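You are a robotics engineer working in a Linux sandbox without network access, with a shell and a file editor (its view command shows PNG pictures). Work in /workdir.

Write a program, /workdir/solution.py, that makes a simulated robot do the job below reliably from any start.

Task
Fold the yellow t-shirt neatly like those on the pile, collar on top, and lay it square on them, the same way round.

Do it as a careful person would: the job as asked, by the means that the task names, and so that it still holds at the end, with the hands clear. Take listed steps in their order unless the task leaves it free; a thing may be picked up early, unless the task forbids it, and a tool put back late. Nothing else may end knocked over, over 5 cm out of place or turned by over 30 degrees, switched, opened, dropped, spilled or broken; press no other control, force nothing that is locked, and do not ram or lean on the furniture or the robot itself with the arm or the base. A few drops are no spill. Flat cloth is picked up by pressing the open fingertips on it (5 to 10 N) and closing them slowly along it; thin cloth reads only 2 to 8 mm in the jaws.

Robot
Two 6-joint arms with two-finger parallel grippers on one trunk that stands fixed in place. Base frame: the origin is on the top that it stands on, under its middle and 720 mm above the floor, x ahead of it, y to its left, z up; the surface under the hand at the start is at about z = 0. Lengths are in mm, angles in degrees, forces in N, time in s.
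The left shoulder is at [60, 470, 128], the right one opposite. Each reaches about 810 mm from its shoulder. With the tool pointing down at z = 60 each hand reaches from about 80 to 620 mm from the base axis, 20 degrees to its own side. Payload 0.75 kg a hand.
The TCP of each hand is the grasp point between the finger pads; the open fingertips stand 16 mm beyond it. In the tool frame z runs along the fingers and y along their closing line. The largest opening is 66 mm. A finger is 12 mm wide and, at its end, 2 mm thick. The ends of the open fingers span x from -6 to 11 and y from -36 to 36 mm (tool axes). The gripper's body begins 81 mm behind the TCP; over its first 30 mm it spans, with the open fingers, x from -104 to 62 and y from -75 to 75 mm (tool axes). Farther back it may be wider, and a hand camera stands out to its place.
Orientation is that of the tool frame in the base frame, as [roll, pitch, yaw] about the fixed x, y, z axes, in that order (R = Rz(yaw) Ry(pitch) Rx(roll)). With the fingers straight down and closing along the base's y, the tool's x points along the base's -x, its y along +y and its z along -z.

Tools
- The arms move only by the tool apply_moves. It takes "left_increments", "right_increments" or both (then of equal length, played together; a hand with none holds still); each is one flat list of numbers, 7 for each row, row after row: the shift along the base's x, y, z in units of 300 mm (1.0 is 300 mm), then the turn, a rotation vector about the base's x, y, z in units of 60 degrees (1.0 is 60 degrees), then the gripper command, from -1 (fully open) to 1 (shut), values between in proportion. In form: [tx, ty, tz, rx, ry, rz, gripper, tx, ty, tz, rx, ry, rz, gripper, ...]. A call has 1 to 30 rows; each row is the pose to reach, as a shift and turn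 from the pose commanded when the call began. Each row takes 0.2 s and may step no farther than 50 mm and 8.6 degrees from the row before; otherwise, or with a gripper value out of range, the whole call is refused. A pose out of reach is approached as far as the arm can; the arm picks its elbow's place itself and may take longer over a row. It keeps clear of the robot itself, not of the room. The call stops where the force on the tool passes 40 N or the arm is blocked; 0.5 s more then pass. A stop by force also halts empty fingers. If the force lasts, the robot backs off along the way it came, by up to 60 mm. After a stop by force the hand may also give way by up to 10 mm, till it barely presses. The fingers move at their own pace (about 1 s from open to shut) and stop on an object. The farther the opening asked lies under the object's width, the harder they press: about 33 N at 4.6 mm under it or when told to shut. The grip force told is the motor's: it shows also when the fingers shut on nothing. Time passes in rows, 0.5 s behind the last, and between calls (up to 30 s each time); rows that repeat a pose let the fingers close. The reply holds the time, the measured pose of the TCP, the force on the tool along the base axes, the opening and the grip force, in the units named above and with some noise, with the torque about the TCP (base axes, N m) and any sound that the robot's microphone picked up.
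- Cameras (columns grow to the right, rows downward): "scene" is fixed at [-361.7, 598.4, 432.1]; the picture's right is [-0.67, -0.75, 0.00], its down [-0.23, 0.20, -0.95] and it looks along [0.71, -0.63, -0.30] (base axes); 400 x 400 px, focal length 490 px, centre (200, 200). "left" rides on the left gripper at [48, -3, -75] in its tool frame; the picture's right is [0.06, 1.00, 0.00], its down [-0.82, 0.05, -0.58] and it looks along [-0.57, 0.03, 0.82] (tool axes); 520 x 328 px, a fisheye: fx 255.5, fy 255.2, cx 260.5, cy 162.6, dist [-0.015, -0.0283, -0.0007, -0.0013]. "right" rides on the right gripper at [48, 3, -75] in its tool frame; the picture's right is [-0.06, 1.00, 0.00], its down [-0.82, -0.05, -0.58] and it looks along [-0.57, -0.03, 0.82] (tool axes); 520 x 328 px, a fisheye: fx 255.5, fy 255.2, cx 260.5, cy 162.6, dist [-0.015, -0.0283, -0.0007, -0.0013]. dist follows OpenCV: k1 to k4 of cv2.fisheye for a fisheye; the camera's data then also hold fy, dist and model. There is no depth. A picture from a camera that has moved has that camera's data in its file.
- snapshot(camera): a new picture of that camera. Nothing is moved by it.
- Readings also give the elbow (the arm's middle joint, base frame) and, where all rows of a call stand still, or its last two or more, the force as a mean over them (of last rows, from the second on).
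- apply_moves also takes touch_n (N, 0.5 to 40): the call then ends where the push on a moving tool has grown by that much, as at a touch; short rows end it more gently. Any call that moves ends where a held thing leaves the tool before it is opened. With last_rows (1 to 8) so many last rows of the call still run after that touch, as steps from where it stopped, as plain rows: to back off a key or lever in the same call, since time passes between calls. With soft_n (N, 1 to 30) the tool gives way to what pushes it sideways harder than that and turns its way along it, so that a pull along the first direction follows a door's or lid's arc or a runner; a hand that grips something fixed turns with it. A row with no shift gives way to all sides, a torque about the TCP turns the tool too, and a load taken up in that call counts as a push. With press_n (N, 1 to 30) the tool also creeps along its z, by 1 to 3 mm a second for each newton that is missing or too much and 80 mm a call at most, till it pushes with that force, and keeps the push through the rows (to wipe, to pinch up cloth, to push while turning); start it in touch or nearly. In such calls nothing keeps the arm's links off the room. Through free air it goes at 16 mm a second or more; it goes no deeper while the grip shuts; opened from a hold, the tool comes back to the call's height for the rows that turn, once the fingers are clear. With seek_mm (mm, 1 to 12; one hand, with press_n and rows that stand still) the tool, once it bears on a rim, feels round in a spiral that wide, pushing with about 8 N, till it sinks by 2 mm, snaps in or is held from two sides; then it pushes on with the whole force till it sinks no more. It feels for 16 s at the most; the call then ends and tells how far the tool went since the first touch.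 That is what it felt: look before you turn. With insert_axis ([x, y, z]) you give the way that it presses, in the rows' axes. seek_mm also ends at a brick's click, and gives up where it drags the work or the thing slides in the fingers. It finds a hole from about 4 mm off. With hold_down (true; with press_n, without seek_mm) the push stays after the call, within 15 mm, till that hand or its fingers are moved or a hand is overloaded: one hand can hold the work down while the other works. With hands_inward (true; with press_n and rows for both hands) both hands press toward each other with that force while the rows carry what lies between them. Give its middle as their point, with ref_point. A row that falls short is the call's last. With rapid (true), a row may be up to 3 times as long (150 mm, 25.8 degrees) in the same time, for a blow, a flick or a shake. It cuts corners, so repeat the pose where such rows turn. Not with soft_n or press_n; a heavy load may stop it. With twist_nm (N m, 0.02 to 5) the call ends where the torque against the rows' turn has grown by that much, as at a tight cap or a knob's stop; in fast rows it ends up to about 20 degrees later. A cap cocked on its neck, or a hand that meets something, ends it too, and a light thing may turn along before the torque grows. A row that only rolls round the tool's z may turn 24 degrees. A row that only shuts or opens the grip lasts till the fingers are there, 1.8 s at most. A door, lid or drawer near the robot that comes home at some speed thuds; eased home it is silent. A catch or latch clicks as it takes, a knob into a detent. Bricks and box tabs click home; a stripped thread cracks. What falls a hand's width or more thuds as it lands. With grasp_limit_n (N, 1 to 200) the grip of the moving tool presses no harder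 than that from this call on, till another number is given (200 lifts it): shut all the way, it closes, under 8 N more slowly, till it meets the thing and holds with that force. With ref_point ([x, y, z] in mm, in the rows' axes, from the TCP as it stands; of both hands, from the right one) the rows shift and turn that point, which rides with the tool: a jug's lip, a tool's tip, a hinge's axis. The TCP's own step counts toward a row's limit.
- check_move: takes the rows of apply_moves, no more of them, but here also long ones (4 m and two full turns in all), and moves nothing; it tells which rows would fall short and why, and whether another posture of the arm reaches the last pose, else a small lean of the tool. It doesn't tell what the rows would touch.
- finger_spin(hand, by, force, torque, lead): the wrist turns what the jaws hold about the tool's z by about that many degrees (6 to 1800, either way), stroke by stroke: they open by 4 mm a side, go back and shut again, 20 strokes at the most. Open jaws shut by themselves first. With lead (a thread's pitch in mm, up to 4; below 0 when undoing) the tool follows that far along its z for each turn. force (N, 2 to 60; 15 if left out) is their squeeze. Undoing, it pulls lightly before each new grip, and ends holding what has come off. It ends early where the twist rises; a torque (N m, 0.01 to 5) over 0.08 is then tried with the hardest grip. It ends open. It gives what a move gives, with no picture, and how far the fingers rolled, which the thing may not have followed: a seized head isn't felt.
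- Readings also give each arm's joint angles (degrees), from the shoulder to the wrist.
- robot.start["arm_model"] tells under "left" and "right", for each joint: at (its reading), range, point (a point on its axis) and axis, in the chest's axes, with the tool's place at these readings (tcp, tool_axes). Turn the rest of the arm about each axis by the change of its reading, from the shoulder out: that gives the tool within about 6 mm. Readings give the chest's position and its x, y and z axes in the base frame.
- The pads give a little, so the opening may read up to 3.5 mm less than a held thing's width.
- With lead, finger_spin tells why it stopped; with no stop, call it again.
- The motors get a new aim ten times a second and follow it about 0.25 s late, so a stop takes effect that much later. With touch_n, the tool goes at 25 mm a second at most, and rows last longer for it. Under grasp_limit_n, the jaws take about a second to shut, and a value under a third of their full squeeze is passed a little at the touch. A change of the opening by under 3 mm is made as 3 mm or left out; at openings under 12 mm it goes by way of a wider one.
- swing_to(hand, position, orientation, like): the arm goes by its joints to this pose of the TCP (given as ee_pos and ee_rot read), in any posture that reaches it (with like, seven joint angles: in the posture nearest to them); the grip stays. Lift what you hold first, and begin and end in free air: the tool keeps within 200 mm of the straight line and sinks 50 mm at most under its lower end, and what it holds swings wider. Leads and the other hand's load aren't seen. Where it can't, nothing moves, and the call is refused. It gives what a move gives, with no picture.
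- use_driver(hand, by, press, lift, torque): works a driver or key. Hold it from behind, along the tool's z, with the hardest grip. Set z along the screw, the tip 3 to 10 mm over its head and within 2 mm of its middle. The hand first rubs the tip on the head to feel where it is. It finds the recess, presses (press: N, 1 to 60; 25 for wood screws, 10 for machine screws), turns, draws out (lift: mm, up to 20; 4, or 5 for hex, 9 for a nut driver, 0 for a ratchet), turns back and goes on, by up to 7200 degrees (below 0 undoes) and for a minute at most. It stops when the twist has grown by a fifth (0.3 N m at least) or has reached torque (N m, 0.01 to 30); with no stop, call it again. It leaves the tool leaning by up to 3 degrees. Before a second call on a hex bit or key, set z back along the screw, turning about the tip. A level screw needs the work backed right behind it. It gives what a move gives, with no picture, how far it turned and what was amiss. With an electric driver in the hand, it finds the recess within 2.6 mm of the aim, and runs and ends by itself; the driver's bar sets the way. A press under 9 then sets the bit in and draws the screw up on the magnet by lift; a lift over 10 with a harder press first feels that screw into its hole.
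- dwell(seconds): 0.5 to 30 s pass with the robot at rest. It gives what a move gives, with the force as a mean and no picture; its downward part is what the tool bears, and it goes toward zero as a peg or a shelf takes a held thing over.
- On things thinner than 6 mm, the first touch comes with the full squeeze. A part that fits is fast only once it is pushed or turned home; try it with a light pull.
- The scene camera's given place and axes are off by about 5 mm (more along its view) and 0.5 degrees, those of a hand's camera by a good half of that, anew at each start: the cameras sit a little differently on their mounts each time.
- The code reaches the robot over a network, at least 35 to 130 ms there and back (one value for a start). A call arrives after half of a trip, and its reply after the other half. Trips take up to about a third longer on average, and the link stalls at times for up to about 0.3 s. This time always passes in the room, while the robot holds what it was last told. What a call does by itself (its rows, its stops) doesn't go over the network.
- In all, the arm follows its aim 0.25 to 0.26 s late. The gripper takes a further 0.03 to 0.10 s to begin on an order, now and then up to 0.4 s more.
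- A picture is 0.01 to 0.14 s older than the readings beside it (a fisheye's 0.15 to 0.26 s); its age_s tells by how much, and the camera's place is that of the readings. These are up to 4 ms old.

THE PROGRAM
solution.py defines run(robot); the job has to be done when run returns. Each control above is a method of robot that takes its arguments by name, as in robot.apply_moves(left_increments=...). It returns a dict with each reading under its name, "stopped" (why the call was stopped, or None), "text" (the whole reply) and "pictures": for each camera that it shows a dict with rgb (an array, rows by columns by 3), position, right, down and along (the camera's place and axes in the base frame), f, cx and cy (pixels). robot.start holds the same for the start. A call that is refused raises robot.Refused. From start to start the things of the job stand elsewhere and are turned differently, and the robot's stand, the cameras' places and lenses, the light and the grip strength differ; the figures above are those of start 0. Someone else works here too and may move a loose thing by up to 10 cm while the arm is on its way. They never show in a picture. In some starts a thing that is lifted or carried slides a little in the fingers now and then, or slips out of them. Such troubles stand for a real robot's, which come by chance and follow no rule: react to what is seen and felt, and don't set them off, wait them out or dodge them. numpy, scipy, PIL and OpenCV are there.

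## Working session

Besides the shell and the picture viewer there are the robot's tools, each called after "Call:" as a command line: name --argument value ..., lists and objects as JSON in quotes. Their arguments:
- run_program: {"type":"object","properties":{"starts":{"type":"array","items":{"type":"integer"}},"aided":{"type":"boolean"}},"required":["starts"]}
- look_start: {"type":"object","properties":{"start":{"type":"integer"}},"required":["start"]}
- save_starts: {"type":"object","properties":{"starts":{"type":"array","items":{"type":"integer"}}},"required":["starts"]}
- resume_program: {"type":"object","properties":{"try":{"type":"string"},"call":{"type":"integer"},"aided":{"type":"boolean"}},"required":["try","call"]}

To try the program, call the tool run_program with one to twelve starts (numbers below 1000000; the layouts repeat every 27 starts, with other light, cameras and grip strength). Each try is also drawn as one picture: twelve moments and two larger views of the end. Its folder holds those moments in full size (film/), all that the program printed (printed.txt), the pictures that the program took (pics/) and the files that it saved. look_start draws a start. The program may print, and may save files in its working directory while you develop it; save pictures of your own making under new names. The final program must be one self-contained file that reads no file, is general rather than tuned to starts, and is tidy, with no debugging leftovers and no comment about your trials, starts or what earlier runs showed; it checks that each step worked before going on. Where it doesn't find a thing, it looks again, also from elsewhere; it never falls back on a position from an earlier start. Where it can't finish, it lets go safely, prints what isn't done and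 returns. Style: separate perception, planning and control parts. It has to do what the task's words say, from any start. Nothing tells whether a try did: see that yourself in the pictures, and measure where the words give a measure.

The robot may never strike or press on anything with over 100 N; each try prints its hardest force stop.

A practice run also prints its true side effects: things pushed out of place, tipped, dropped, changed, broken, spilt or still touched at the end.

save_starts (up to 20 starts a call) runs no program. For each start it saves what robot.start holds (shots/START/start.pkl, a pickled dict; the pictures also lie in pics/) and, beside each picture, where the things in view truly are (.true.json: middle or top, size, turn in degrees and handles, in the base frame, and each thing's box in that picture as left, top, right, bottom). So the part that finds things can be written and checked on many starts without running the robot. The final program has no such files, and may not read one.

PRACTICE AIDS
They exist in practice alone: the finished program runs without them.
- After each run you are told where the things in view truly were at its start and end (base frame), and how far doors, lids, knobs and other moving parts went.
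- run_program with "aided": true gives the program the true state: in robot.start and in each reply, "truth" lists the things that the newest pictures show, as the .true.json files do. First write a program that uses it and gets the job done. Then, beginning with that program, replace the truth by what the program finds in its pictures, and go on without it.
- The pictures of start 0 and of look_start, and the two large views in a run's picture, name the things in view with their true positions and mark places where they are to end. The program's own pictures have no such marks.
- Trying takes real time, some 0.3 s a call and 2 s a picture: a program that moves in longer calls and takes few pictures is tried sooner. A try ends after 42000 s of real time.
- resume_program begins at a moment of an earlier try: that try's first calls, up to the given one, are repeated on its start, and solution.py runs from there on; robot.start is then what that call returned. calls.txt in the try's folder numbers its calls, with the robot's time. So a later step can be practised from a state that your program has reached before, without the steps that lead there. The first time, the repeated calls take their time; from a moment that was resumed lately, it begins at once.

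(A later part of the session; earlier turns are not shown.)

View /workdir/pics/a.png

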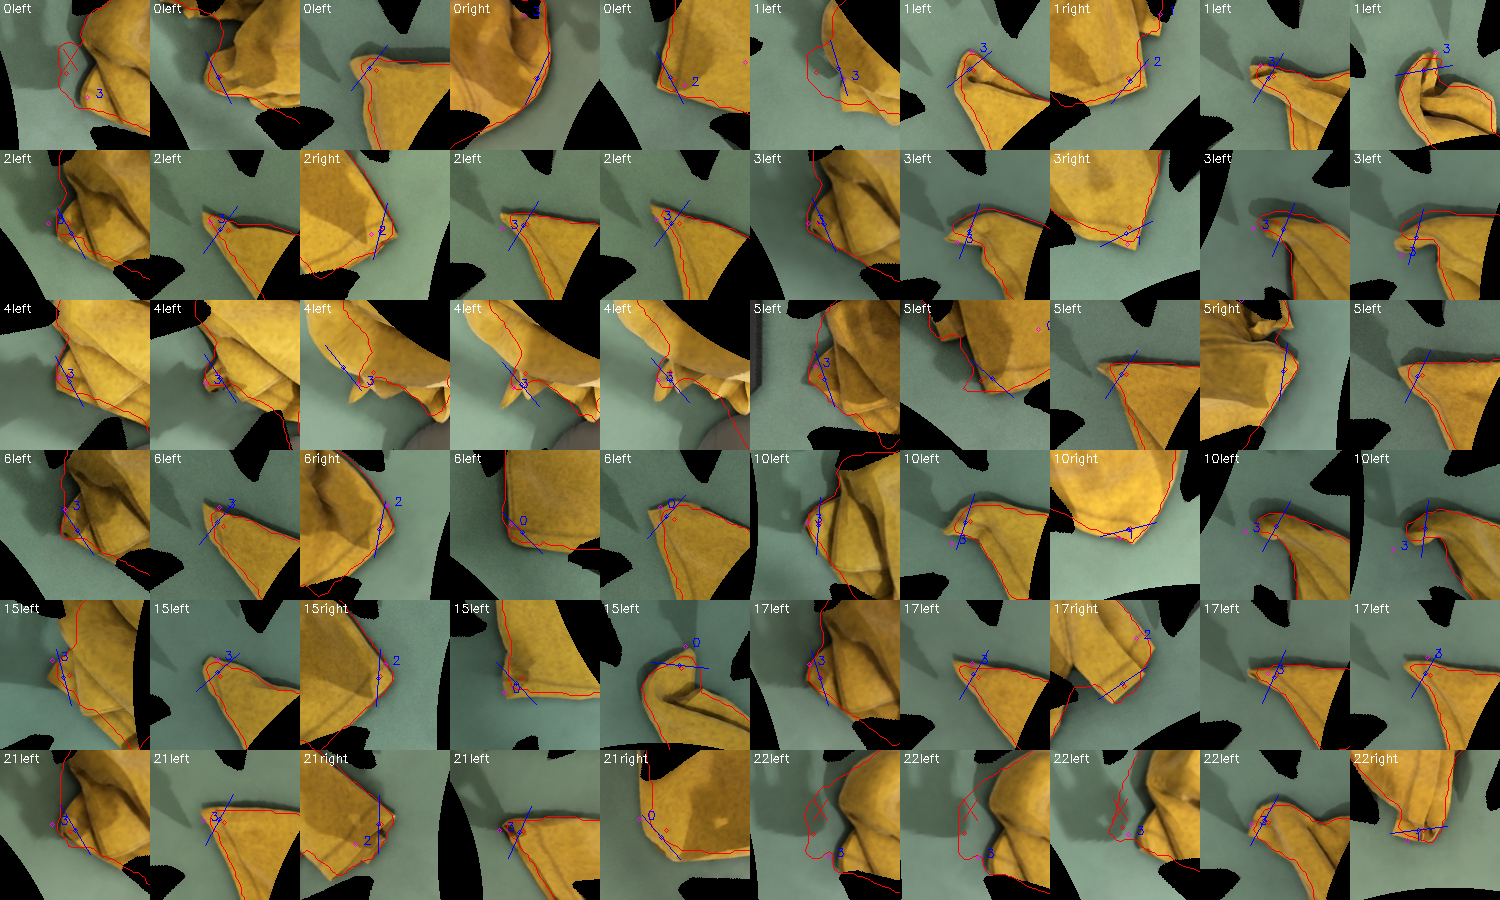

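```bash
cd /workdir && wc -l src/*.py dev/*.py && cat src/a_geometry.py src/b_perception.py
```

```text
   164 src/a_geometry.py
   360 src/b_perception.py
   127 src/c_shape.py
   271 src/d_planning.py
   199 src/e_control.py
   231 src/f_job.py
    58 src/z_a.py
    75 dev/ba.py
     5 dev/build.py
    48 dev/cam.py
  1352 dev/core.py
    50 dev/dry.py
     8 dev/ed.py
    50 dev/exp13.py
    41 dev/fitm.py
    38 dev/fitm2.py
    34 dev/fric.py
    20 dev/kin.py
   100 dev/lib0.py
   131 dev/mo.py
    28 dev/mock.py
    16 dev/mont.py
    13 dev/ov.py
    38 dev/rec.py
    73 dev/rv.py
    68 dev/sim.py
    35 dev/t1.py
    30 dev/views.py
  3663 total
"""Fold the yellow t-shirt like those on the pile and lay it square on them.

The shirt is drawn out of its heap, spread face down, folded at both sides and
in half, and carried to the pile. After every step the hands let go and their
cameras look at the result. Lengths are in mm and angles in degrees.
"""
import itertools
from collections import namedtuple

import cv2
import numpy as np
from scipy import ndimage
from scipy.optimize import least_squares
from scipy.spatial.transform import Rotation


class Setback(Exception):
    """A step did not work."""


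class Unreachable(Setback):
    """A step cannot be done from where things lie; nothing has moved."""


# ---------------------------------------------------------------------------
# Geometry and kinematics
# ---------------------------------------------------------------------------

HANDS = ("left", "right")
SIDE = {"left": 1, "right": -1}
SHOULDER = {hand: np.array([60.0, 470.0 * SIDE[hand], 128.0]) for hand in HANDS}
UPPER_ARM = np.array([59.5, 0.0, 300.0])
FOREARM = 300.0
WRIST_TO_TIP = 215.7
TCP_TO_TIP = 16.0
FULL_OPENING = 66.0
JOINT_LOW = np.array([-170.0, -100.0, 28.0, -160.0, 12.0, -172.0])
JOINT_HIGH = np.array([170.0, 68.0, 172.0, 160.0, 123.0, 172.0])
UP = np.array([0.0, 0.0, 1.0])

Links = namedtuple("Links", "elbow wrist tip tool roll_axis pitch_axis")


def unit(angle):
    angle = np.radians(angle)
    return np.stack([np.cos(angle), np.sin(angle)], -1)


def heading(vector):
    vector = np.asarray(vector)
    return np.degrees(np.arctan2(vector[..., 1], vector[..., 0]))


def length(vector):
    return np.linalg.norm(vector, axis=-1)


def wrap(angle):
    return (angle + 180.0) % 360.0 - 180.0


def at_height(xy, z):
    xy = np.asarray(xy, float)
    return np.concatenate([xy, np.broadcast_to(z, xy.shape[:-1])[..., None]], -1)


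def rotation(vector):
    vector = np.asarray(vector, float)
    matrices = Rotation.from_rotvec(vector.reshape(-1, 3), degrees=True).as_matrix()
    return matrices.reshape(vector.shape + (3,))


def rotation_between(start, end):
    turn = end @ np.swapaxes(start, -1, -2)
    vectors = Rotation.from_matrix(turn.reshape(-1, 3, 3)).as_rotvec(degrees=True)
    return vectors.reshape(turn.shape[:-1])


def rot_y(angle):
    return rotation(np.multiply.outer(angle, [0.0, 1.0, 0.0]))


def rot_z(angle):
    return rotation(np.multiply.outer(angle, UP))


def tool_axes(yaw, lean):
    """Fingers down and closing across `yaw`, then tipped along the 2-vector `lean`."""
    return rotation(np.cross(at_height(lean, 0.0), UP)) @ rot_z(yaw) @ rot_y(180.0)


def outward(hand, points):
    """Heading from the hand's shoulder to the points."""
    return heading(np.asarray(points)[..., :2] - SHOULDER[hand][:2])


def resample(corners, spacing):
    """Evenly spaced points along a closed polygon."""
    ring = np.vstack([corners, corners[:1]])
    way = np.r_[0.0, np.cumsum(length(np.diff(ring, axis=0)))]
    steps = np.arange(0.0, way[-1], spacing)
    return np.stack([np.interp(steps, way, column) for column in ring.T], -1)


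def forward(hand, joints):
    q = np.moveaxis(np.asarray(joints, float), -1, 0)
    upper = rot_z(q[0]) @ rot_y(q[1])
    fore = upper @ rot_y(q[2])
    rolled = fore @ rot_z(q[3])
    tool = rolled @ rot_y(q[4]) @ rot_z(q[5])
    elbow = SHOULDER[hand] + upper @ UPPER_ARM
    wrist = elbow + FOREARM * fore[..., 2]
    tip = wrist + WRIST_TO_TIP * tool[..., 2]
    return Links(elbow, wrist, tip, tool, fore[..., 2], rolled[..., 1])


def inverse(hand, tip, tool):
    """Elbow-up joint angles for a fingertip pose; out of reach, the arm comes out straight."""
    wrist = tip - WRIST_TO_TIP * tool[..., 2] - SHOULDER[hand]
    upper = length(UPPER_ARM)
    cosine = (length(wrist) ** 2 - upper ** 2 - FOREARM ** 2) / (2 * upper * FOREARM)
    bend = np.arccos(np.clip(cosine, -1.0, 1.0))
    crank = np.arctan2(UPPER_ARM[0], UPPER_ARM[2])
    shoulder = np.degrees(np.arctan2(length(wrist[..., :2]), wrist[..., 2]) - crank
                          - np.arctan2(FOREARM * np.sin(bend), upper + FOREARM * np.cos(bend)))
    waist, elbow = heading(wrist), np.degrees(bend + crank)
    rest = np.swapaxes(rot_z(waist) @ rot_y(shoulder + elbow), -1, -2) @ tool
    pitch = np.degrees(np.arccos(np.clip(rest[..., 2, 2], -1.0, 1.0)))
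    spin = np.degrees(np.arctan2(rest[..., 2, 1], -rest[..., 2, 0]))
    return np.stack([waist, shoulder, elbow, heading(rest[..., 2]), pitch, spin], -1)


def joint_margin(joints):
    return np.minimum(joints - JOINT_LOW, JOINT_HIGH - joints).min(-1)


class Arm:
    """Relates an arm's joint readings to where its fingertips and camera truly are."""

    # Joint offsets, shift of the base, turn and shift of the camera on its mount.
    SPREAD = np.array([1, 1, 1, 3, 3, 3, 3, 3, 3, 0.3, 0.3, 0.3, 3, 3, 3], float)
    WRIST_DROOP = 0.5

    def __init__(self, hand):
        self.hand = hand
        self.errors = np.zeros(len(self.SPREAD))

    def droop(self, joints):
        links = forward(self.hand, joints)
        torque = np.cross(UP, links.tool[..., 2]) * self.WRIST_DROOP
        droop = np.zeros(np.shape(joints))
        droop[..., 3] = (torque * links.roll_axis).sum(-1)
        droop[..., 4] = (torque * links.pitch_axis).sum(-1)
        return droop

    def links(self, joints, errors=None):
        errors = self.errors if errors is None else errors
        links = forward(self.hand, joints + errors[..., :6] + self.droop(joints))
        return links._replace(tip=links.tip + errors[..., 6:9])

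    def joints(self, tip, tool):
        joints = inverse(self.hand, tip - self.errors[6:9], tool)
        return joints - self.errors[:6] - self.droop(joints)


# ---------------------------------------------------------------------------
# Perception: pictures, calibration and the top view
# ---------------------------------------------------------------------------

CELL = 2.5
FINGERFUL = 480.0
GRID_ORIGIN = np.array([-220.0, -640.0])
GRID = GRID_ORIGIN + CELL * np.moveaxis(np.indices((420, 512)), 0, -1)


def to_cells(xy):
    return (np.asarray(xy) - GRID_ORIGIN) / CELL


def lookup(image, cells):
    cells = np.asarray(cells, float)
    values = ndimage.map_coordinates(image, cells.reshape(-1, 2).T, order=1, mode="nearest")
    return values.reshape(cells.shape[:-1])


def signed_distance(mask):
    """Distance in cells from the mask's border, negative inside."""
    return np.where(mask, 0.5 - ndimage.distance_transform_edt(mask),
                    ndimage.distance_transform_edt(~mask) - 0.5)


def largest_patch(mask):
    labels, count = ndimage.label(ndimage.binary_opening(mask))
    if not count:
        return np.zeros_like(mask)
    return ndimage.binary_fill_holes(labels == np.bincount(labels.ravel())[1:].argmax() + 1)


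def border(mask):
    contours, _ = cv2.findContours(mask.astype(np.uint8), cv2.RETR_EXTERNAL, cv2.CHAIN_APPROX_NONE)
    return GRID_ORIGIN + CELL * max(contours, key=len)[:, 0, ::-1]


def blur(image, sigma):
    return cv2.GaussianBlur(image.astype(np.float32), (0, 0), sigma)


def detail(image, valid, fine, coarse):
    """Band-pass filter that ignores what lies outside `valid`."""
    def smooth(sigma):
        return blur(image * valid, sigma) / (blur(valid, sigma) + 1e-4)
    return (smooth(fine) - smooth(coarse)) * valid


class View:
    """A picture of a hand's camera, sorted by colour, with the camera's pose."""

    # Turn and shift of the camera that the arm's model does not explain.
    SPREAD = np.array([0.3, 0.3, 0.3, 2.5, 2.5, 2.5])

    def __init__(self, arm, picture, joints):
        self.arm, self.picture, self.joints = arm, picture, joints
        read = forward(arm.hand, joints)
        self.mount_place = (np.asarray(picture["position"]) - read.tip) @ read.tool
        self.mount_axes = np.array([picture[k] for k in ("right", "down", "along")]) @ read.tool
        self.play = np.zeros(len(self.SPREAD))
        self.sort_colours(np.asarray(picture["rgb"]))

    def sort_colours(self, rgb):
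        logs = np.log(blur(rgb, 0.7) + 6.0)
        chroma = logs[..., [0, 2]] - logs[..., [1]]
        dark = logs.max(-1) < np.log(70.0)
        fingers = dark & (logs.max(-1) > np.log(30.0))
        if fingers.any():
            chroma -= np.median(chroma[fingers], 0)
        red, blue = chroma[..., 0], chroma[..., 1]
        grey = ndimage.binary_opening((length(chroma) < 0.11) | (dark & (blue > -0.4)), iterations=2)
        self.open = ~ndimage.binary_dilation(grey, iterations=3)
        self.yellow = (blue < -0.45) & (red > -0.05) & (red < -blue)
        self.table = ndimage.binary_erosion((red < -0.09) & (blue > -0.35) & ~dark, iterations=2)
        self.coloured = (red > 0.27) & ~self.yellow & (blue > -0.45)
        self.brightness = np.log(rgb[..., :2].mean(-1) + 6.0)

    def pose(self, change=None):
        """The camera's place and axes, for any changes to the arm's errors and the play."""
        values = np.r_[self.arm.errors, self.play] + (0.0 if change is None else change)
        links = self.arm.links(self.joints, values[..., :15])
        offset = links.tool @ (self.mount_place + values[..., 12:15])[..., None]
        turn = rotation(values[..., 15:18]) @ links.tool @ rotation(values[..., 9:12])
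        return links.tip + offset[..., 0] + values[..., 18:], self.mount_axes @ np.swapaxes(turn, -1, -2)

    def doubt(self):
        """How far the play may be from nothing; wider for a view that has proved to be far off."""
        return self.SPREAD * max(1.0, (length(self.play / self.SPREAD) / 2.5) ** 2)

    def rays(self, points):
        place, axes = self.pose()
        return (points - place) @ axes.T

    def ground(self, rays):
        """Where rays meet the table, and how that depends on the pose's parameters."""
        step = 0.01
        place, axes = self.pose(np.vstack([np.zeros(21), step * np.eye(21)]))
        way = rays @ axes
        spots = place[:, None, :2] - way[..., :2] * place[:, None, 2:] / way[..., 2:]
        return spots[0], np.moveaxis(spots[1:] - spots[0], 0, -1) / step

    def sample(self, points, *images):
        """The images' values where a grid of points shows; zero outside the picture."""
        lens, rays = self.picture, self.rays(points)
        radius = length(rays[..., :2]) + 1e-9
        angle = np.arctan2(radius, rays[..., 2])
        bent = angle * np.polyval(np.r_[np.asarray(lens["dist"])[::-1], 1.0], angle ** 2)
        scale = np.where(angle < 1.1, bent, 100.0) / radius
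        columns = (lens["cx"] + lens["f"] * scale * rays[..., 0]).astype(np.float32)
        rows = (lens["cy"] + lens["fy"] * scale * rays[..., 1]).astype(np.float32)
        return [cv2.remap(image.astype(np.float32), columns, rows, cv2.INTER_LINEAR) for image in images]

    def weight(self, points):
        """How well the points are seen: most from near by and from straight above."""
        way = self.pose()[0] - points
        return (way[..., 2] / length(way)) ** 4 * (400.0 / length(way)) ** 2

    def texture(self):
        """The table's mottling seen from above, and where it is seen."""
        image, table = self.sample(at_height(GRID, 0.0), blur(self.brightness, 0.7), self.table)
        valid = (table > 0.99).astype(np.float32)
        grain = detail(image, valid, 1.0, 5.0)
        if valid.any():
            grain /= 1.5 * np.median(np.abs(grain[valid > 0])) + 1e-9
        energy = blur(np.minimum(grain ** 2, 100.0), 3.5)
        return (grain / np.sqrt(1.0 + energy ** 2 / 4)).astype(np.float32), valid


def match_textures(first, second, search, half=18, spacing=26):
    """Table points of the first texture, and where the second one shows them."""
    size = 2 * half + 1
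    usable = (cv2.blur(first[1], (size, size)) > 0.9) & (cv2.blur(second[1], (size, size)) > 0.6)
    padded = np.pad(second[0], search + half)
    pairs = []
    for row, column in np.argwhere(usable[half:-half:spacing, half:-half:spacing]) * spacing + half:
        patch = first[0][row - half:row + half + 1, column - half:column + half + 1]
        window = padded[row:row + size + 2 * search, column:column + size + 2 * search]
        scores = cv2.matchTemplate(window, patch, cv2.TM_CCOEFF_NORMED)
        _, best, _, (j, i) = cv2.minMaxLoc(scores)
        if best > 0.5 and 0 < min(i, j) and max(i, j) < 2 * search:
            before, after = scores[[i - 1, i], [j, j - 1]], scores[[i + 1, i], [j, j + 1]]
            peak = [i, j] + 0.5 * (before - after) / (before + after - 2 * best - 1e-6)
            pairs.append([[row, column], peak + [row - search, column - search]])
    pairs = np.array(pairs, np.float32).reshape(-1, 2, 2)
    if len(pairs) < 5:
        return None
    _, agree = cv2.estimateAffine2D(pairs[:, 0].copy(), pairs[:, 1].copy(), ransacReprojThreshold=2.5)
    if agree is None or agree.sum() < 5:
        return None
    return at_height(GRID_ORIGIN + CELL * pairs[agree[:, 0] > 0].transpose(1, 0, 2), 0.0)


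def robust_rows(misfit, slope, scale):
    """Weighted rows of a least-squares problem in which points that fit badly count little."""
    weight = 0.5 / np.sqrt(1.0 + (length(misfit) / scale) ** 2)
    return (misfit * weight[:, None]).ravel(), (slope * weight[:, None, None]).reshape(misfit.size, -1)


def calibrate(arms, views):
    """Find the arms' errors from how the table's mottling lines up between the views."""
    owners = [(arms[hand], "errors") for hand in HANDS] + [(view, "play") for view in views]
    ends = np.cumsum([len(owner.SPREAD) for owner, _ in owners])
    slots = np.split(np.arange(ends[-1]), ends[:-1])
    columns = [np.r_[slots[HANDS.index(view.arm.hand)], slot] for view, slot in zip(views, slots[2:])]
    for search in (36, 12, 4):
        textures = [view.texture() for view in views]
        ties = []
        for i, j in itertools.combinations(range(len(views)), 2):
            points = match_textures(textures[i], textures[j], search)
            if points is not None:
                ties.append((i, views[i].rays(points[0]), j, views[j].rays(points[1])))
        for scale in (30.0, 8.0, 2.0):
            values = np.concatenate([getattr(*owner) for owner in owners])
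            doubt = np.concatenate([Arm.SPREAD] * 2 + [view.doubt() for view in views])
            normal, gradient = np.diag(doubt ** -2.0), values / doubt ** 2
            for i, rays_i, j, rays_j in ties:
                (spots_i, slope_i), (spots_j, slope_j) = views[i].ground(rays_i), views[j].ground(rays_j)
                slope = np.zeros(spots_i.shape + values.shape)
                slope[..., columns[i]] += slope_i
                slope[..., columns[j]] -= slope_j
                misfit, slope = robust_rows(spots_i - spots_j, slope, scale)
                normal += slope.T @ slope
                gradient += slope.T @ misfit
            values -= np.linalg.solve(normal, gradient)
            for owner, slot in zip(owners, slots):
                setattr(*owner, values[slot])
    if len(ties) < len(views):
        raise Setback("the cameras' views of the table do not line up")


def table_texture(views):
    """The table's mottling from all views, as a reference for later ones."""
    grains, valids = zip(*(view.texture() for view in views))
    weights = np.array([valid * view.weight(at_height(GRID, 0.0)) for valid, view in zip(valids, views)])
    grain = (weights * grains).sum(0) / (weights.sum(0) + 1e-6)
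    return grain.astype(np.float32), (weights.sum(0) > 0.02).astype(np.float32)


def register(view, reference):
    """Refine a view's pose against the table's mottling."""
    points = match_textures(view.texture(), reference, 12, spacing=13)
    if points is None:
        return
    rays = view.rays(points[0])
    for scale in (8.0, 2.0, 2.0):
        spots, slope = view.ground(rays)
        misfit, slope = robust_rows(spots - points[1, :, :2], slope[..., 15:], scale)
        view.play = view.play - np.linalg.solve(slope.T @ slope + np.diag(view.doubt() ** -2.0),
                                                slope.T @ misfit + view.play / view.doubt() ** 2)


def vote(views, colour, points):
    """The share of the views that show a colour at a grid of points, and their total weight."""
    votes, total = 0.0, 0.0
    for view in views:
        shown, visible = view.sample(points, getattr(view, colour), view.open)
        weight = view.weight(points) * (visible > 0.99)
        votes, total = votes + weight * shown, total + weight
    return votes / (total + 1e-9), total


class Outline:
    """The yellow shirt seen from above, taken to lie at a given height."""

    def __init__(self, views, height):
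        self.views, self.height = views, height
        share, weight = vote(views, "yellow", at_height(GRID, height))
        seen = weight > 0.04
        nearest_seen = ndimage.distance_transform_edt(~seen, return_distances=False, return_indices=True)
        self.mask = largest_patch(blur((share > 0.65)[tuple(nearest_seen)], 1.0) > 0.5)
        if (self.mask & seen).sum() * CELL ** 2 < 5000:
            raise Setback("the yellow shirt is not in view")
        self.field = CELL * signed_distance(self.mask)
        self.points = resample(border(self.mask), 4.0)
        self.centre = GRID[self.mask].mean(0)
        self.area = self.mask.sum() * CELL ** 2
        self.hidden = (lookup(seen.astype(float), to_cells(self.points)) < 0.5).mean()

    def distance(self, xy):
        return lookup(self.field, to_cells(xy))

    def corners(self, reach=45.0):
        """The outline's corners, sharpest first, as (point, inward heading, opening angle)."""
        steps = int(reach / 4.0)
        before = np.roll(self.points, steps, 0) - self.points
        after = np.roll(self.points, -steps, 0) - self.points
        angle = np.abs(wrap(heading(before) - heading(after)))
        inward = heading(before / length(before)[:, None] + after / length(after)[:, None])
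        angle[self.distance(self.points + 8.0 * unit(inward)) > 0] = 180.0
        sharpest = angle <= ndimage.minimum_filter1d(angle, steps + 1, mode="wrap")
        found = sorted(np.flatnonzero(sharpest & (angle < 140)), key=lambda i: angle[i])
        return [Corner(self.points[i], inward[i], angle[i]) for i in found]

    def corner_near(self, point, inward):
        """The spot to pinch where the outline stands out farthest against `inward` near `point`."""
        return Corner(pinch_spot(lambda xy: self.distance(xy) < 0, point, inward), inward, 90.0)


Corner = namedtuple("Corner", "point inward angle")


def pinch_spot(is_cloth, point, inward, radius=60.0, step=1.25):
    """The middle of the fingerful of cloth near `point` that stands out farthest against `inward`."""
    steps = np.arange(-radius, radius + step, step)
    patch = point + np.stack(np.meshgrid(steps, steps, indexing="ij"), -1)
    cloth = patch[ndimage.binary_opening(is_cloth(patch), iterations=2)]
    count = int(FINGERFUL / step ** 2)
    if len(cloth) < 2 * count:
        raise Setback("the shirt is not where it was expected")
    for _ in range(3):
        depth = (cloth - point) @ unit(inward) + ((cloth - point) @ unit(inward + 90.0)) ** 2 / 100.0
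        point = cloth[np.argsort(depth)[:count]].mean(0)
    return point


def close_look(view, fingers, corner, height):
    """Where a view from just above a corner shows the spot to pinch."""
    def is_cloth(xy):
        return view.sample(at_height(xy, height), view.yellow & ~fingers)[0] > 0.5

    spot = pinch_spot(is_cloth, corner.point, corner.inward)
    if length(spot - corner.point) > 25.0:
        raise Setback("the shirt is no longer where it was seen")
    return spot


class Box(namedtuple("Box", "centre heading width length")):
    """A rectangle on the table; its length runs along `heading`."""

    @classmethod
    def around(cls, points, near_heading):
        angle = cv2.minAreaRect(points.astype(np.float32))[2]
        angle = near_heading + (angle - near_heading + 45.0) % 90.0 - 45.0
        axes = unit(np.array([angle - 90.0, angle]))
        low, high = (points @ axes.T).min(0), (points @ axes.T).max(0)
        return cls((low + high) / 2 @ axes, angle, *(high - low))

    def place(self, local):
        return self.centre + np.asarray(local) @ unit(np.array([self.heading - 90.0, self.heading]))

    def local(self, xy):
        return (xy - self.centre) @ unit(np.array([self.heading - 90.0, self.heading])).T

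    def distance(self, xy):
        beyond = np.abs(self.local(xy)) - [self.width / 2, self.length / 2]
        return length(np.maximum(beyond, 0.0)) + np.minimum(beyond.max(-1), 0.0)


def neckline_strength(views, colour, top, toward, height):
    """How clearly the dark seam of a front neckline shows below the collar's top at `top`."""
    frame = Box(top, toward, 0.0, 0.0)
    patch = at_height(frame.place(np.moveaxis(np.mgrid[-90:91:2.0, -120:21:2.0], 0, -1)), height)
    grain, total = 0.0, 1e-6
    for view in views:
        image, valid = view.sample(patch, view.brightness, getattr(view, colour) & view.open)
        valid = ndimage.binary_erosion(valid > 0.99, iterations=2)
        weight = valid * view.weight(patch) ** 2
        grain, total = grain + weight * detail(image, valid, 1.0, 4.0), total + weight
    across = np.arange(-44.0, 45.0, 2.0)
    curve = np.stack([across + 90.0, 58.0 + 42.0 * np.abs(across / 58.0) ** 2.6], -1)
    shifts = np.moveaxis(np.mgrid[-10:11:2.0, -12:13:2.0], 0, -1).reshape(-1, 1, 2)
    darkness = -lookup(grain / total, (curve + shifts) / 2.0)
    return np.percentile(darkness, 35, axis=1).max()


def collar_box(views, colour, points, height):
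    """The rectangle round a folded shirt, headed to the end where its neckline shows."""
    boxes = [Box.around(points, angle) for angle in (0.0, 90.0, 180.0, -90.0)]
    strengths = [neckline_strength(views, colour, box.place([0.0, box.length / 2]), box.heading, height)
                 for box in boxes]
    return boxes[int(np.argmax(strengths))], max(strengths)


def find_pile(views):
    """The top shirt of the pile as a Box headed to its collar, and the pile's height."""
    share, weight = vote(views, "coloured", at_height(GRID, 30.0))
    patch = largest_patch((share > 0.5) & (weight > 0.05))
    if patch.sum() * CELL ** 2 < 15000:
        raise Setback("the pile is not in view")
    around = ndimage.find_objects(ndimage.binary_dilation(patch, iterations=20).astype(int))[0]

    def disagreement(height):
        share, weight = vote(views, "coloured", at_height(GRID[around], height))
        return (share * (1 - share) * (weight > 0.05)).sum()

    height = min(np.arange(10.0, 100.0, 3.0), key=disagreement)
    share, weight = vote(views, "coloured", at_height(GRID, height))
    points = resample(border(largest_patch((share > 0.6) & (weight > 0.05))), 4.0)
    return collar_box(views, "coloured", points, height + 10.0)[0], height + 10.0


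def find_walls(views):
    """The table's far and side edges, as outward normals and their distances from the origin."""
    count = sum(view.sample(at_height(GRID, 0.0), view.table)[0] > 0.9 for view in views)
    hull = cv2.convexHull(border(largest_patch(count >= 2)).astype(np.float32))[:, 0]
    normals = unit(np.arange(-100.0, 101.0, 2.0))
    return normals, (hull @ normals.T).max(0)
```

```bash
cd /workdir && cat src/c_shape.py src/d_planning.py
```

```text
# ---------------------------------------------------------------------------
# Perception: the shirt's shape
# ---------------------------------------------------------------------------

# The pattern of a flat t-shirt about its middle: across to the right, and along to the collar.
HEM = np.array([150.0, -210.0])
ARMPIT = np.array([150.0, 45.0])
CUFF = np.array([195.0, 20.0])
SLEEVE = np.array([239.0, 113.0])
SHOULDER_SEAM = np.array([150.0, 175.0])
COLLAR = np.array([52.0, 210.0])
NECK = np.array([20.0, 194.0])
HEM_INWARD, SLEEVE_INWARD = 135.0, 195.0
PATTERN_CELL, PATTERN_SPAN = 2.0, 600.0


class Pattern:
    """A flat piece of cloth, given by the corners of its right half."""

    def __init__(self, *half):
        corners = np.vstack([half, np.array(half[::-1]) * [-1, 1]])
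        size = int(2 * PATTERN_SPAN / PATTERN_CELL)
        cells = ((corners[:, ::-1] + PATTERN_SPAN) / PATTERN_CELL).round().astype(np.int32)
        self.field = PATTERN_CELL * signed_distance(cv2.fillPoly(np.zeros((size, size), np.uint8), [cells], 1) > 0)
        self.points = resample(corners, 14.0)

    def distance(self, points):
        return lookup(self.field, (points + PATTERN_SPAN) / PATTERN_CELL)


SHIRT = Pattern(HEM, ARMPIT, CUFF, SLEEVE, SHOULDER_SEAM, COLLAR, NECK)
BODY = Pattern(HEM, SHOULDER_SEAM, COLLAR, NECK)


def beyond_fold(points, angle, offset):
    """How far points lie beyond a fold line, and the line's normal."""
    normal = unit(angle)
    return (points * normal).sum(-1, keepdims=True) - np.asarray(offset)[..., None], normal


def folded(points, folds):
    for angle, offset in folds:
        beyond, normal = beyond_fold(points, angle, offset)
        points = points - 2 * np.maximum(beyond, 0.0) * normal
    return points


class Shape:
    """The shirt lying on the table, folded along lines given as (normal's angle, offset).

    At least the part `shown` of it lies spread out; the rest may be tucked in.
    """

    def __init__(self, centre, toward, folds=(), shown=BODY):
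        self.frame = Box(np.asarray(centre, float), toward, 0.0, 0.0)
        self.folds, self.shown = [tuple(fold) for fold in folds], shown

    def place(self, points):
        return self.frame.place(folded(np.asarray(points, float), self.folds))

    def folded_along(self, fold):
        return Shape(self.frame.centre, self.frame.heading, self.folds + [fold])

    def corner(self, point, inward, side):
        """A corner of the pattern's right half, or for side -1 its mirror image, on the table."""
        tip, inside = self.place(np.array([point, point + 5.0 * unit(inward)]) * [side, 1])
        return Corner(tip, heading(inside - tip), 90.0)

    def distance(self, xy, pattern):
        """The signed distance of table points from the folded pattern."""
        points = self.frame.local(xy)[None]
        cut = np.full(points.shape[:-1], -np.inf)
        for angle, offset in reversed(self.folds):
            beyond, normal = beyond_fold(points, angle, offset)
            cut = np.concatenate([np.maximum(cut, beyond[..., 0])] * 2)
            points = np.concatenate([points, points - 2 * beyond * normal])
        return np.maximum(cut, pattern.distance(points)).min(0)

    def errors(self, outline):
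        """How far the outline is from this shape, and this shape's edges are outside the outline."""
        points = outline.points[::3]
        return np.r_[np.maximum(self.distance(points, SHIRT), 0.0) + np.minimum(self.distance(points, self.shown), 0.0),
                     np.maximum(outline.distance(self.place(self.shown.points)), 0.0)]

    def misfit(self, outline):
        return np.sqrt(np.mean(self.errors(outline) ** 2))

    def fitted(self, outline):
        def shape(values):
            return Shape(values[:2], values[2], values[3:].reshape(-1, 2), self.shown)
        start = np.r_[self.frame.centre, self.frame.heading, np.ravel(self.folds)]
        return shape(least_squares(lambda values: shape(values).errors(outline), start, x_scale="jac",
                                   loss="soft_l1", f_scale=3.0, max_nfev=25).x)


def fit_shape(outline, fold_count):
    """The shape with so many folds that explains the outline best."""
    angles = np.arange(0.0, 360.0, 5.0)
    count = (1, 1500, 12000)[fold_count]
    folds = np.random.default_rng(0).uniform([0.0, 0.0], [360.0, 200.0], (count, fold_count, 2))
    points = folded(SHIRT.points[None, ::2], np.moveaxis(folds, 0, -1)[..., None])
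    # Convex hulls are compared by their extents in all directions. The first
    # harmonic of these tells where a hull lies, the others what it looks like.
    models = np.fft.rfft([(outline_points @ unit(angles).T).max(0) for outline_points in points])
    seen = np.fft.rfft((outline.points @ unit(angles).T).max(0))
    models[:, 1] = seen[1] = 0.0
    energy = np.fft.irfft(np.abs(models) ** 2)[:, :1]
    mismatch = energy - 2 * np.fft.irfft(seen * models.conj())
    mismatch[mismatch > ndimage.minimum_filter1d(mismatch, 5, mode="wrap")] = np.inf
    shapes = []
    for index in np.argsort(mismatch, axis=None)[:(6, 60, 200)[fold_count]]:
        sample, turn = np.unravel_index(index, mismatch.shape)
        shape = Shape([0.0, 0.0], 90.0 + angles[turn], folds[sample])
        gap = ((outline.points @ unit(angles).T).max(0) - (shape.place(SHIRT.points) @ unit(angles).T).max(0))
        shapes.append(Shape(2 * gap @ unit(angles) / len(angles), shape.frame.heading, shape.folds, SHIRT))
    shapes.sort(key=lambda shape: shape.misfit(outline))
    return min((shape.fitted(outline) for shape in shapes[:10]), key=lambda shape: shape.misfit(outline))


def open_pair(shape, outline, point, inward):
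    """Where to pinch a corner of the pattern and its mirror image, or None unless both lie at the outline."""
    corners = [shape.corner(point, inward, side) for side in (1, -1)]
    if any(abs(outline.distance(corner.point)) > 35.0 for corner in corners):
        return None
    return [outline.corner_near(corner.point, corner.inward) for corner in corners]


# ---------------------------------------------------------------------------
# Planning: free space and the hands' paths
# ---------------------------------------------------------------------------

# Balls that cover a hand: place from the fingertips in tool axes, and radius.
HAND_BALLS = np.array([
    [0, -36, -4, 8], [0, 36, -4, 8], [0, -42, -55, 18], [0, 42, -55, 18],
    [0, -52, -112, 26], [0, 0, -112, 28], [0, 52, -112, 26], [45, 0, -100, 22],
    [-76, 0, -130, 32], [-35, 0, -140, 32], [0, 0, -165, 36], [0, 0, -215, 36]], float)
BALL_RADII = np.r_[HAND_BALLS[:, 3], [30.0] * 4]
FINGER_BALLS = 4
POST_FOOT_RADIUS, POST_FOOT_HEIGHT, POST_RADIUS, POST_SLOPE = 55.0, 100.0, 25.0, 0.3
BASE_RADIUS, BASE_HEIGHT = 85.0, 160.0
HOVER = 45.0

# A waypoint: the turn counts from the pinch, the pace is in mm a row, and a rest ends a leg.
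Way = namedtuple("Way", "point height turn pace rest", defaults=(0.0, 40.0, False))
Path = namedtuple("Path", "tips tools")
Carry = namedtuple("Carry", "corners paths paces rests")


def balls(links):
    hand = links.tip[..., None, :] + HAND_BALLS[:, :3] @ np.swapaxes(links.tool, -1, -2)
    share = np.array([0.15, 0.3, 0.45, 0.6])[:, None]
    forearm = links.wrist[..., None, :] * (1 - share) + links.elbow[..., None, :] * share
    return np.concatenate([hand, forearm], -2)


def gap_between(first, second):
    """The free distance between two hands' balls."""
    distances = length(first[..., :, None, :] - second[..., None, :, :])
    return (distances - BALL_RADII[:, None] - BALL_RADII).min((-1, -2))


class Room:
    """What the hands keep clear of: the table, the robot's post, and once seen the walls and the pile."""

    def __init__(self):
        self.walls = None
        self.pile, self.pile_top = None, 0.0

    def wall_distance(self, xy):
        if self.walls is None:
            return np.full(np.shape(xy)[:-1], np.inf)
        normals, distances = self.walls
        return (distances - xy @ normals.T).min(-1)

    def surface(self, xy, margin=0.0):
        if self.pile is None:
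            return np.zeros(np.shape(xy)[:-1])
        return self.pile_top * (self.pile.distance(xy) < margin)

    def clearance(self, centres):
        """The least free distance round a hand's balls; only the fingers may touch down."""
        xy, z = centres[..., :2], centres[..., 2]
        foot = np.maximum(length(xy) - POST_FOOT_RADIUS, z - POST_FOOT_HEIGHT)
        post = length(xy + np.maximum(z - 80.0, 0.0)[..., None] * [POST_SLOPE, 0.0]) - POST_RADIUS
        bases = [np.maximum(length(xy - SHOULDER[hand][:2]) - BASE_RADIUS, z - BASE_HEIGHT) for hand in HANDS]
        free = np.min([self.wall_distance(xy), foot, post, *bases], 0) - BALL_RADII - 10.0
        above = z - self.surface(xy, BALL_RADII) - BALL_RADII
        return np.minimum(free.min(-1), above[..., FINGER_BALLS:].min(-1))


class Planner:
    """Chooses how the hands stand to pinch the cloth and how they lean as they carry it."""

    LEANS = np.arange(0.0, 101.0, 5.0)

    def __init__(self, arms, room):
        self.arms, self.room = arms, room

    def feasible(self, hand, tips, tools):
        joints = self.arms[hand].joints(tips, tools)
        return (joint_margin(joints) > 0) & (self.room.clearance(self.balls(hand, joints)) > 0)

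    def balls(self, hand, joints):
        return balls(self.arms[hand].links(joints))

    def stances(self, hand, corner, floor):
        """The yaws and tilts in which the hand can pinch a spot, best first, with their costs."""
        skew, flip, tilt = (grid.ravel() for grid in np.meshgrid(
            np.arange(-90.0, 90.0, 10.0), [0.0, 180.0], np.arange(-42.0, 43.0, 7.0)))
        yaw = corner.inward + skew + flip
        tools = tool_axes(yaw, tilt[:, None] * unit(yaw))
        usable = np.all([self.feasible(hand, at_height(corner.point, floor + z), tools) for z in (0.0, HOVER)], 0)
        cost = (np.abs(skew) + np.maximum(np.abs(skew) - 45.0, 0.0) + 0.5 * np.abs(tilt)
                + 0.08 * flip)
        order = np.flatnonzero(usable)[np.argsort(cost[usable])]
        return [(cost[i], yaw[i], tilt[i]) for i in order]

    def path(self, hand, tips, turns, yaw, tilt, least_lean):
        """The path through `tips` that leans the tool outward as little as the arm allows, or None."""
        travelled = np.r_[0.0, np.cumsum(length(np.diff(tips, axis=0)))]
        kept = np.clip(1.0 - travelled / 300.0, 0.0, 1.0)[:, None] * tilt * unit(yaw)
        radial = unit(outward(hand, tips))
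        tools = tool_axes((yaw + turns)[:, None], kept[:, None] + self.LEANS[:, None] * radial[:, None])
        lean = self.LEANS + (kept * radial).sum(-1, keepdims=True)
        cost = np.where(self.feasible(hand, tips[:, None], tools),
                        self.LEANS + 3.0 * np.maximum(least_lean - lean, 0.0), np.inf)
        change = np.abs(self.LEANS[:, None] - self.LEANS)
        change = np.where(change <= 10.0, change ** 2, np.inf)
        total, choices = np.where(self.LEANS == 0.0, 0.0, np.inf), []
        for row in cost[1:]:
            choices.append((total + change).argmin(1))
            total = (total + change).min(1) + row
        if not np.isfinite(total.min()):
            return None
        steps = [total.argmin()]
        for choice in reversed(choices):
            steps.append(choice[steps[-1]])
        leans = ndimage.uniform_filter1d(ndimage.maximum_filter1d(self.LEANS[steps[::-1]], 3), 3)
        leans[0] = 0.0
        path = Path(tips, tool_axes(yaw + turns, kept + leans[:, None] * radial))
        joints = self.arms[hand].joints(*path)
        return path if np.abs(np.diff(joints, axis=0)).max() < 30.0 and joint_margin(joints).min() > -3.0 else None

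    def carry(self, corners, ways):
        """Plan pinching at `corners` and going along `ways`; the last leg is that of the opened hands."""
        floors = {hand: float(self.room.surface(corner.point)) for hand, corner in corners.items()}
        marks = {hand: np.array([[*corners[hand].point, floors[hand], 0.0]]
                                + [[*way.point, way.height, way.turn] for way in ways[hand]]) for hand in corners}
        stretches = np.max([length(np.diff(mark, axis=0) * [1, 1, 1, 3]) for mark in marks.values()], 0)
        counts = np.ceil(stretches / 20.0 + 1e-6).astype(int)
        stops = np.r_[0, np.cumsum(counts)]
        samples = {hand: np.stack([np.interp(np.arange(stops[-1] + 1), stops, column) for column in mark.T], -1)
                   for hand, mark in marks.items()}
        lead = next(iter(ways.values()))
        paces = np.repeat([way.pace for way in lead], counts)
        rests = [0] + [stop for stop, way in zip(stops[1:], lead) if way.rest]
        known = {}

        def option(hand, stance, least_lean):
            key = (hand, stance, least_lean)
            if key not in known:
                known[key] = self.path(hand, samples[hand][:, :3], samples[hand][:, 3], *stance[1:], least_lean)
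            return known[key]

        stances = [self.stances(hand, corners[hand], floors[hand])[:60] for hand in corners]
        for choice in sorted(itertools.product(*stances), key=lambda pair: sum(stance[0] for stance in pair)):
            for least_lean in (0.0, 30.0)[:len(corners)]:
                paths = {}
                for hand, stance in zip(corners, choice):
                    paths[hand] = option(hand, stance, least_lean)
                    if paths[hand] is None:
                        break
                else:
                    if self.apart(paths):
                        return Carry(corners, paths, paces, rests)
        raise Unreachable("the hands cannot reach that far")

    def apart(self, paths):
        centres = [self.balls(hand, self.arms[hand].joints(*path)) for hand, path in paths.items()]
        return len(centres) < 2 or gap_between(*centres).min() > 8.0

    def travel(self, starts, goals):
        """Joint paths through free air, with the hands' spin timed so that it hits nothing."""
        share = np.linspace(0.0, 1.0, 41)[:, None]
        options = {}
        for hand in HANDS:
            timings = [np.hstack([share] * 5 + [spin]) for spin in
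                       (share, np.minimum(2 * share, 1.0), np.maximum(2 * share - 1, 0.0))]
            options[hand] = [starts[hand] + timing * (goals.get(hand, starts[hand]) - starts[hand])
                             for timing in timings]

        def room_left(pair):
            centres = [self.balls(hand, joints) for hand, joints in zip(HANDS, pair)]
            return min(10.0, gap_between(*centres).min(), *(self.room.clearance(c).min() for c in centres))

        best = max(itertools.product(*options.values()), key=room_left)
        return {hand: joints for hand, joints in zip(HANDS, best) if hand in goals}, room_left(best)


def view_pose(hand, tip, lean, spin):
    toward = outward(hand, tip)
    return np.array(tip, float), tool_axes(toward + SIDE[hand] * spin, lean * unit(toward))


# ---------------------------------------------------------------------------
# Planning: what to do with the cloth
# ---------------------------------------------------------------------------

REACH = 725.0
PINCH_DEPTH = 14.0
SLEEVE_GAP = 446.0
SLEEVE_HANG, HEM_HANG = 315.0, 410.0
LET_GO, RETREAT = 9.0, 75.0


def choose_placement(room, width):
    """Where the flat shirt is to lie so that the hands reach all its folds with most to spare."""
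    x, y, toward = (grid.ravel() for grid in np.meshgrid(
        np.arange(240.0, 480.0, 8.0), np.arange(-20.0, 240.0, 8.0), np.arange(85.0, 128.0, 2.5)))
    centres = np.stack([x, y], -1)
    axes = unit(np.stack([toward - 90.0, toward], -1))

    def place(*points):
        return centres[:, None] + np.array(points) @ axes

    def reach(hand, *points):
        return REACH - length(place(*points) - SHOULDER[hand][:2])

    near = np.array([-1, 1])
    hem, sleeve = HEM + PINCH_DEPTH * unit(HEM_INWARD), SLEEVE + PINCH_DEPTH * unit(SLEEVE_INWARD)
    hung = hem + [0.0, HEM_HANG + 20.0]
    outline = place(*SHIRT.points[::3])
    margins = [reach("right", hem, hem * near), reach("left", sleeve),
               reach("left", [width / 2 - 12.0, hem[1]]) + 15.0, reach("right", [12.0 - width / 2, 185.0]),
               room.wall_distance(place(hem, sleeve)) - 45.0,
               room.pile.distance(outline) - 5.0, room.pile.distance(place(hem * near)) - 45.0,
               length(outline) - POST_FOOT_RADIUS - 20.0, length(place(sleeve * near)) - 125.0,
               reach("right", hung * near) - 10.0]
    best = np.hstack(margins).min(1).argmax()
    return Shape(centres[best], toward[best])


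def letting_go(point, floor, turn, pace=25.0):
    return [Way(point, floor + LET_GO, turn, pace, True), Way(point, floor + RETREAT, turn, 40.0, True)]


def dragging(room, corner, escape, extra_turn):
    """Pull a corner out toward `escape`, let the shirt hang from it and trail it over the table."""
    start = np.array([260.0, -10.0])
    toward = next((angle for angle in np.arange(50.0, 90.0, 2.0)
                   if room.wall_distance(start + 470.0 * unit(angle)) > 110.0), 90.0)
    turn = wrap(toward + 180.0 - corner.inward) + extra_turn
    clear = corner.point + 80.0 * unit(escape)
    floor = float(room.surface(corner.point))
    return [Way(corner.point + 20.0 * unit(escape), floor + 35.0), Way(clear, floor + 100.0),
            Way(0.8 * clear + 0.2 * start, 300.0, 0.4 * turn, 45.0), Way(start, 520.0, turn, 45.0, True),
            Way(start + 60.0 * unit(toward), 450.0, turn, 35.0), Way(start + 430.0 * unit(toward), 60.0, turn, 45.0),
            *letting_go(start + 470.0 * unit(toward), 0.0, turn)]


def laying(room, starts, ends, toward, hang, drag):
    """Lift the cloth until it hangs free, and lay it down along `toward` with the hands at `ends`."""
    def span(corners):
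        points = [corners[hand].point for hand in HANDS if hand in corners]
        return np.mean(points, 0), 90.0 + wrap(heading(points[0] - points[-1]) - 90.0), length(points[0] - points[-1])

    floor = float(max(room.surface(end.point, 30.0) for end in ends.values()))
    run_up = (hang + drag - 20.0) * unit(toward)
    first, last = span(starts), span({hand: end._replace(point=end.point - run_up) for hand, end in ends.items()})
    ways = {}
    for hand, start in starts.items():
        end, to_other = ends[hand], 90.0 + 90.0 * SIDE[hand]
        turn = wrap(end.inward - start.inward)
        if len(starts) == 2:
            turn = last[1] - first[1] + wrap(end.inward - last[1] - to_other) - wrap(start.inward - first[1] - to_other)

        def on_the_way(share, rise):
            middle, across, gap = (a + share * (b - a) for a, b in zip(first, last))
            return Way(middle + SIDE[hand] * gap / 2 * unit(across), floor + rise * (hang + 25.0), share * turn, 45.0,
                       share == 1.0)

        ways[hand] = [Way(start.point, float(room.surface(start.point)) + 40.0, 0.0, 30.0),
                      *(on_the_way(*stage) for stage in ((0.15, 0.55), (0.35, 0.9), (0.57, 1), (0.8, 1), (1, 1))),
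                      Way(end.point - run_up + 40.0 * unit(toward), floor + hang - 25.0, turn, 30.0),
                      Way(end.point - (drag + 25.0) * unit(toward), floor + 40.0, turn),
                      *letting_go(end.point, floor, turn)]
    return ways


def folding(start, end, floor):
    """A low arc that rolls the cloth over from one point to another."""
    span = length(end - start)
    top = min(30.0 + 0.25 * span, 85.0)
    arc = [(0.06, 0.55), (0.25, 0.9), (0.5, 1.0), (0.75, 0.85), (0.93, 0.45)]
    return [Way(start + share * (end - start), floor + rise * top, 0.0, 32.0) for share, rise in arc] \
        + letting_go(end, floor, 0.0, 20.0)
```

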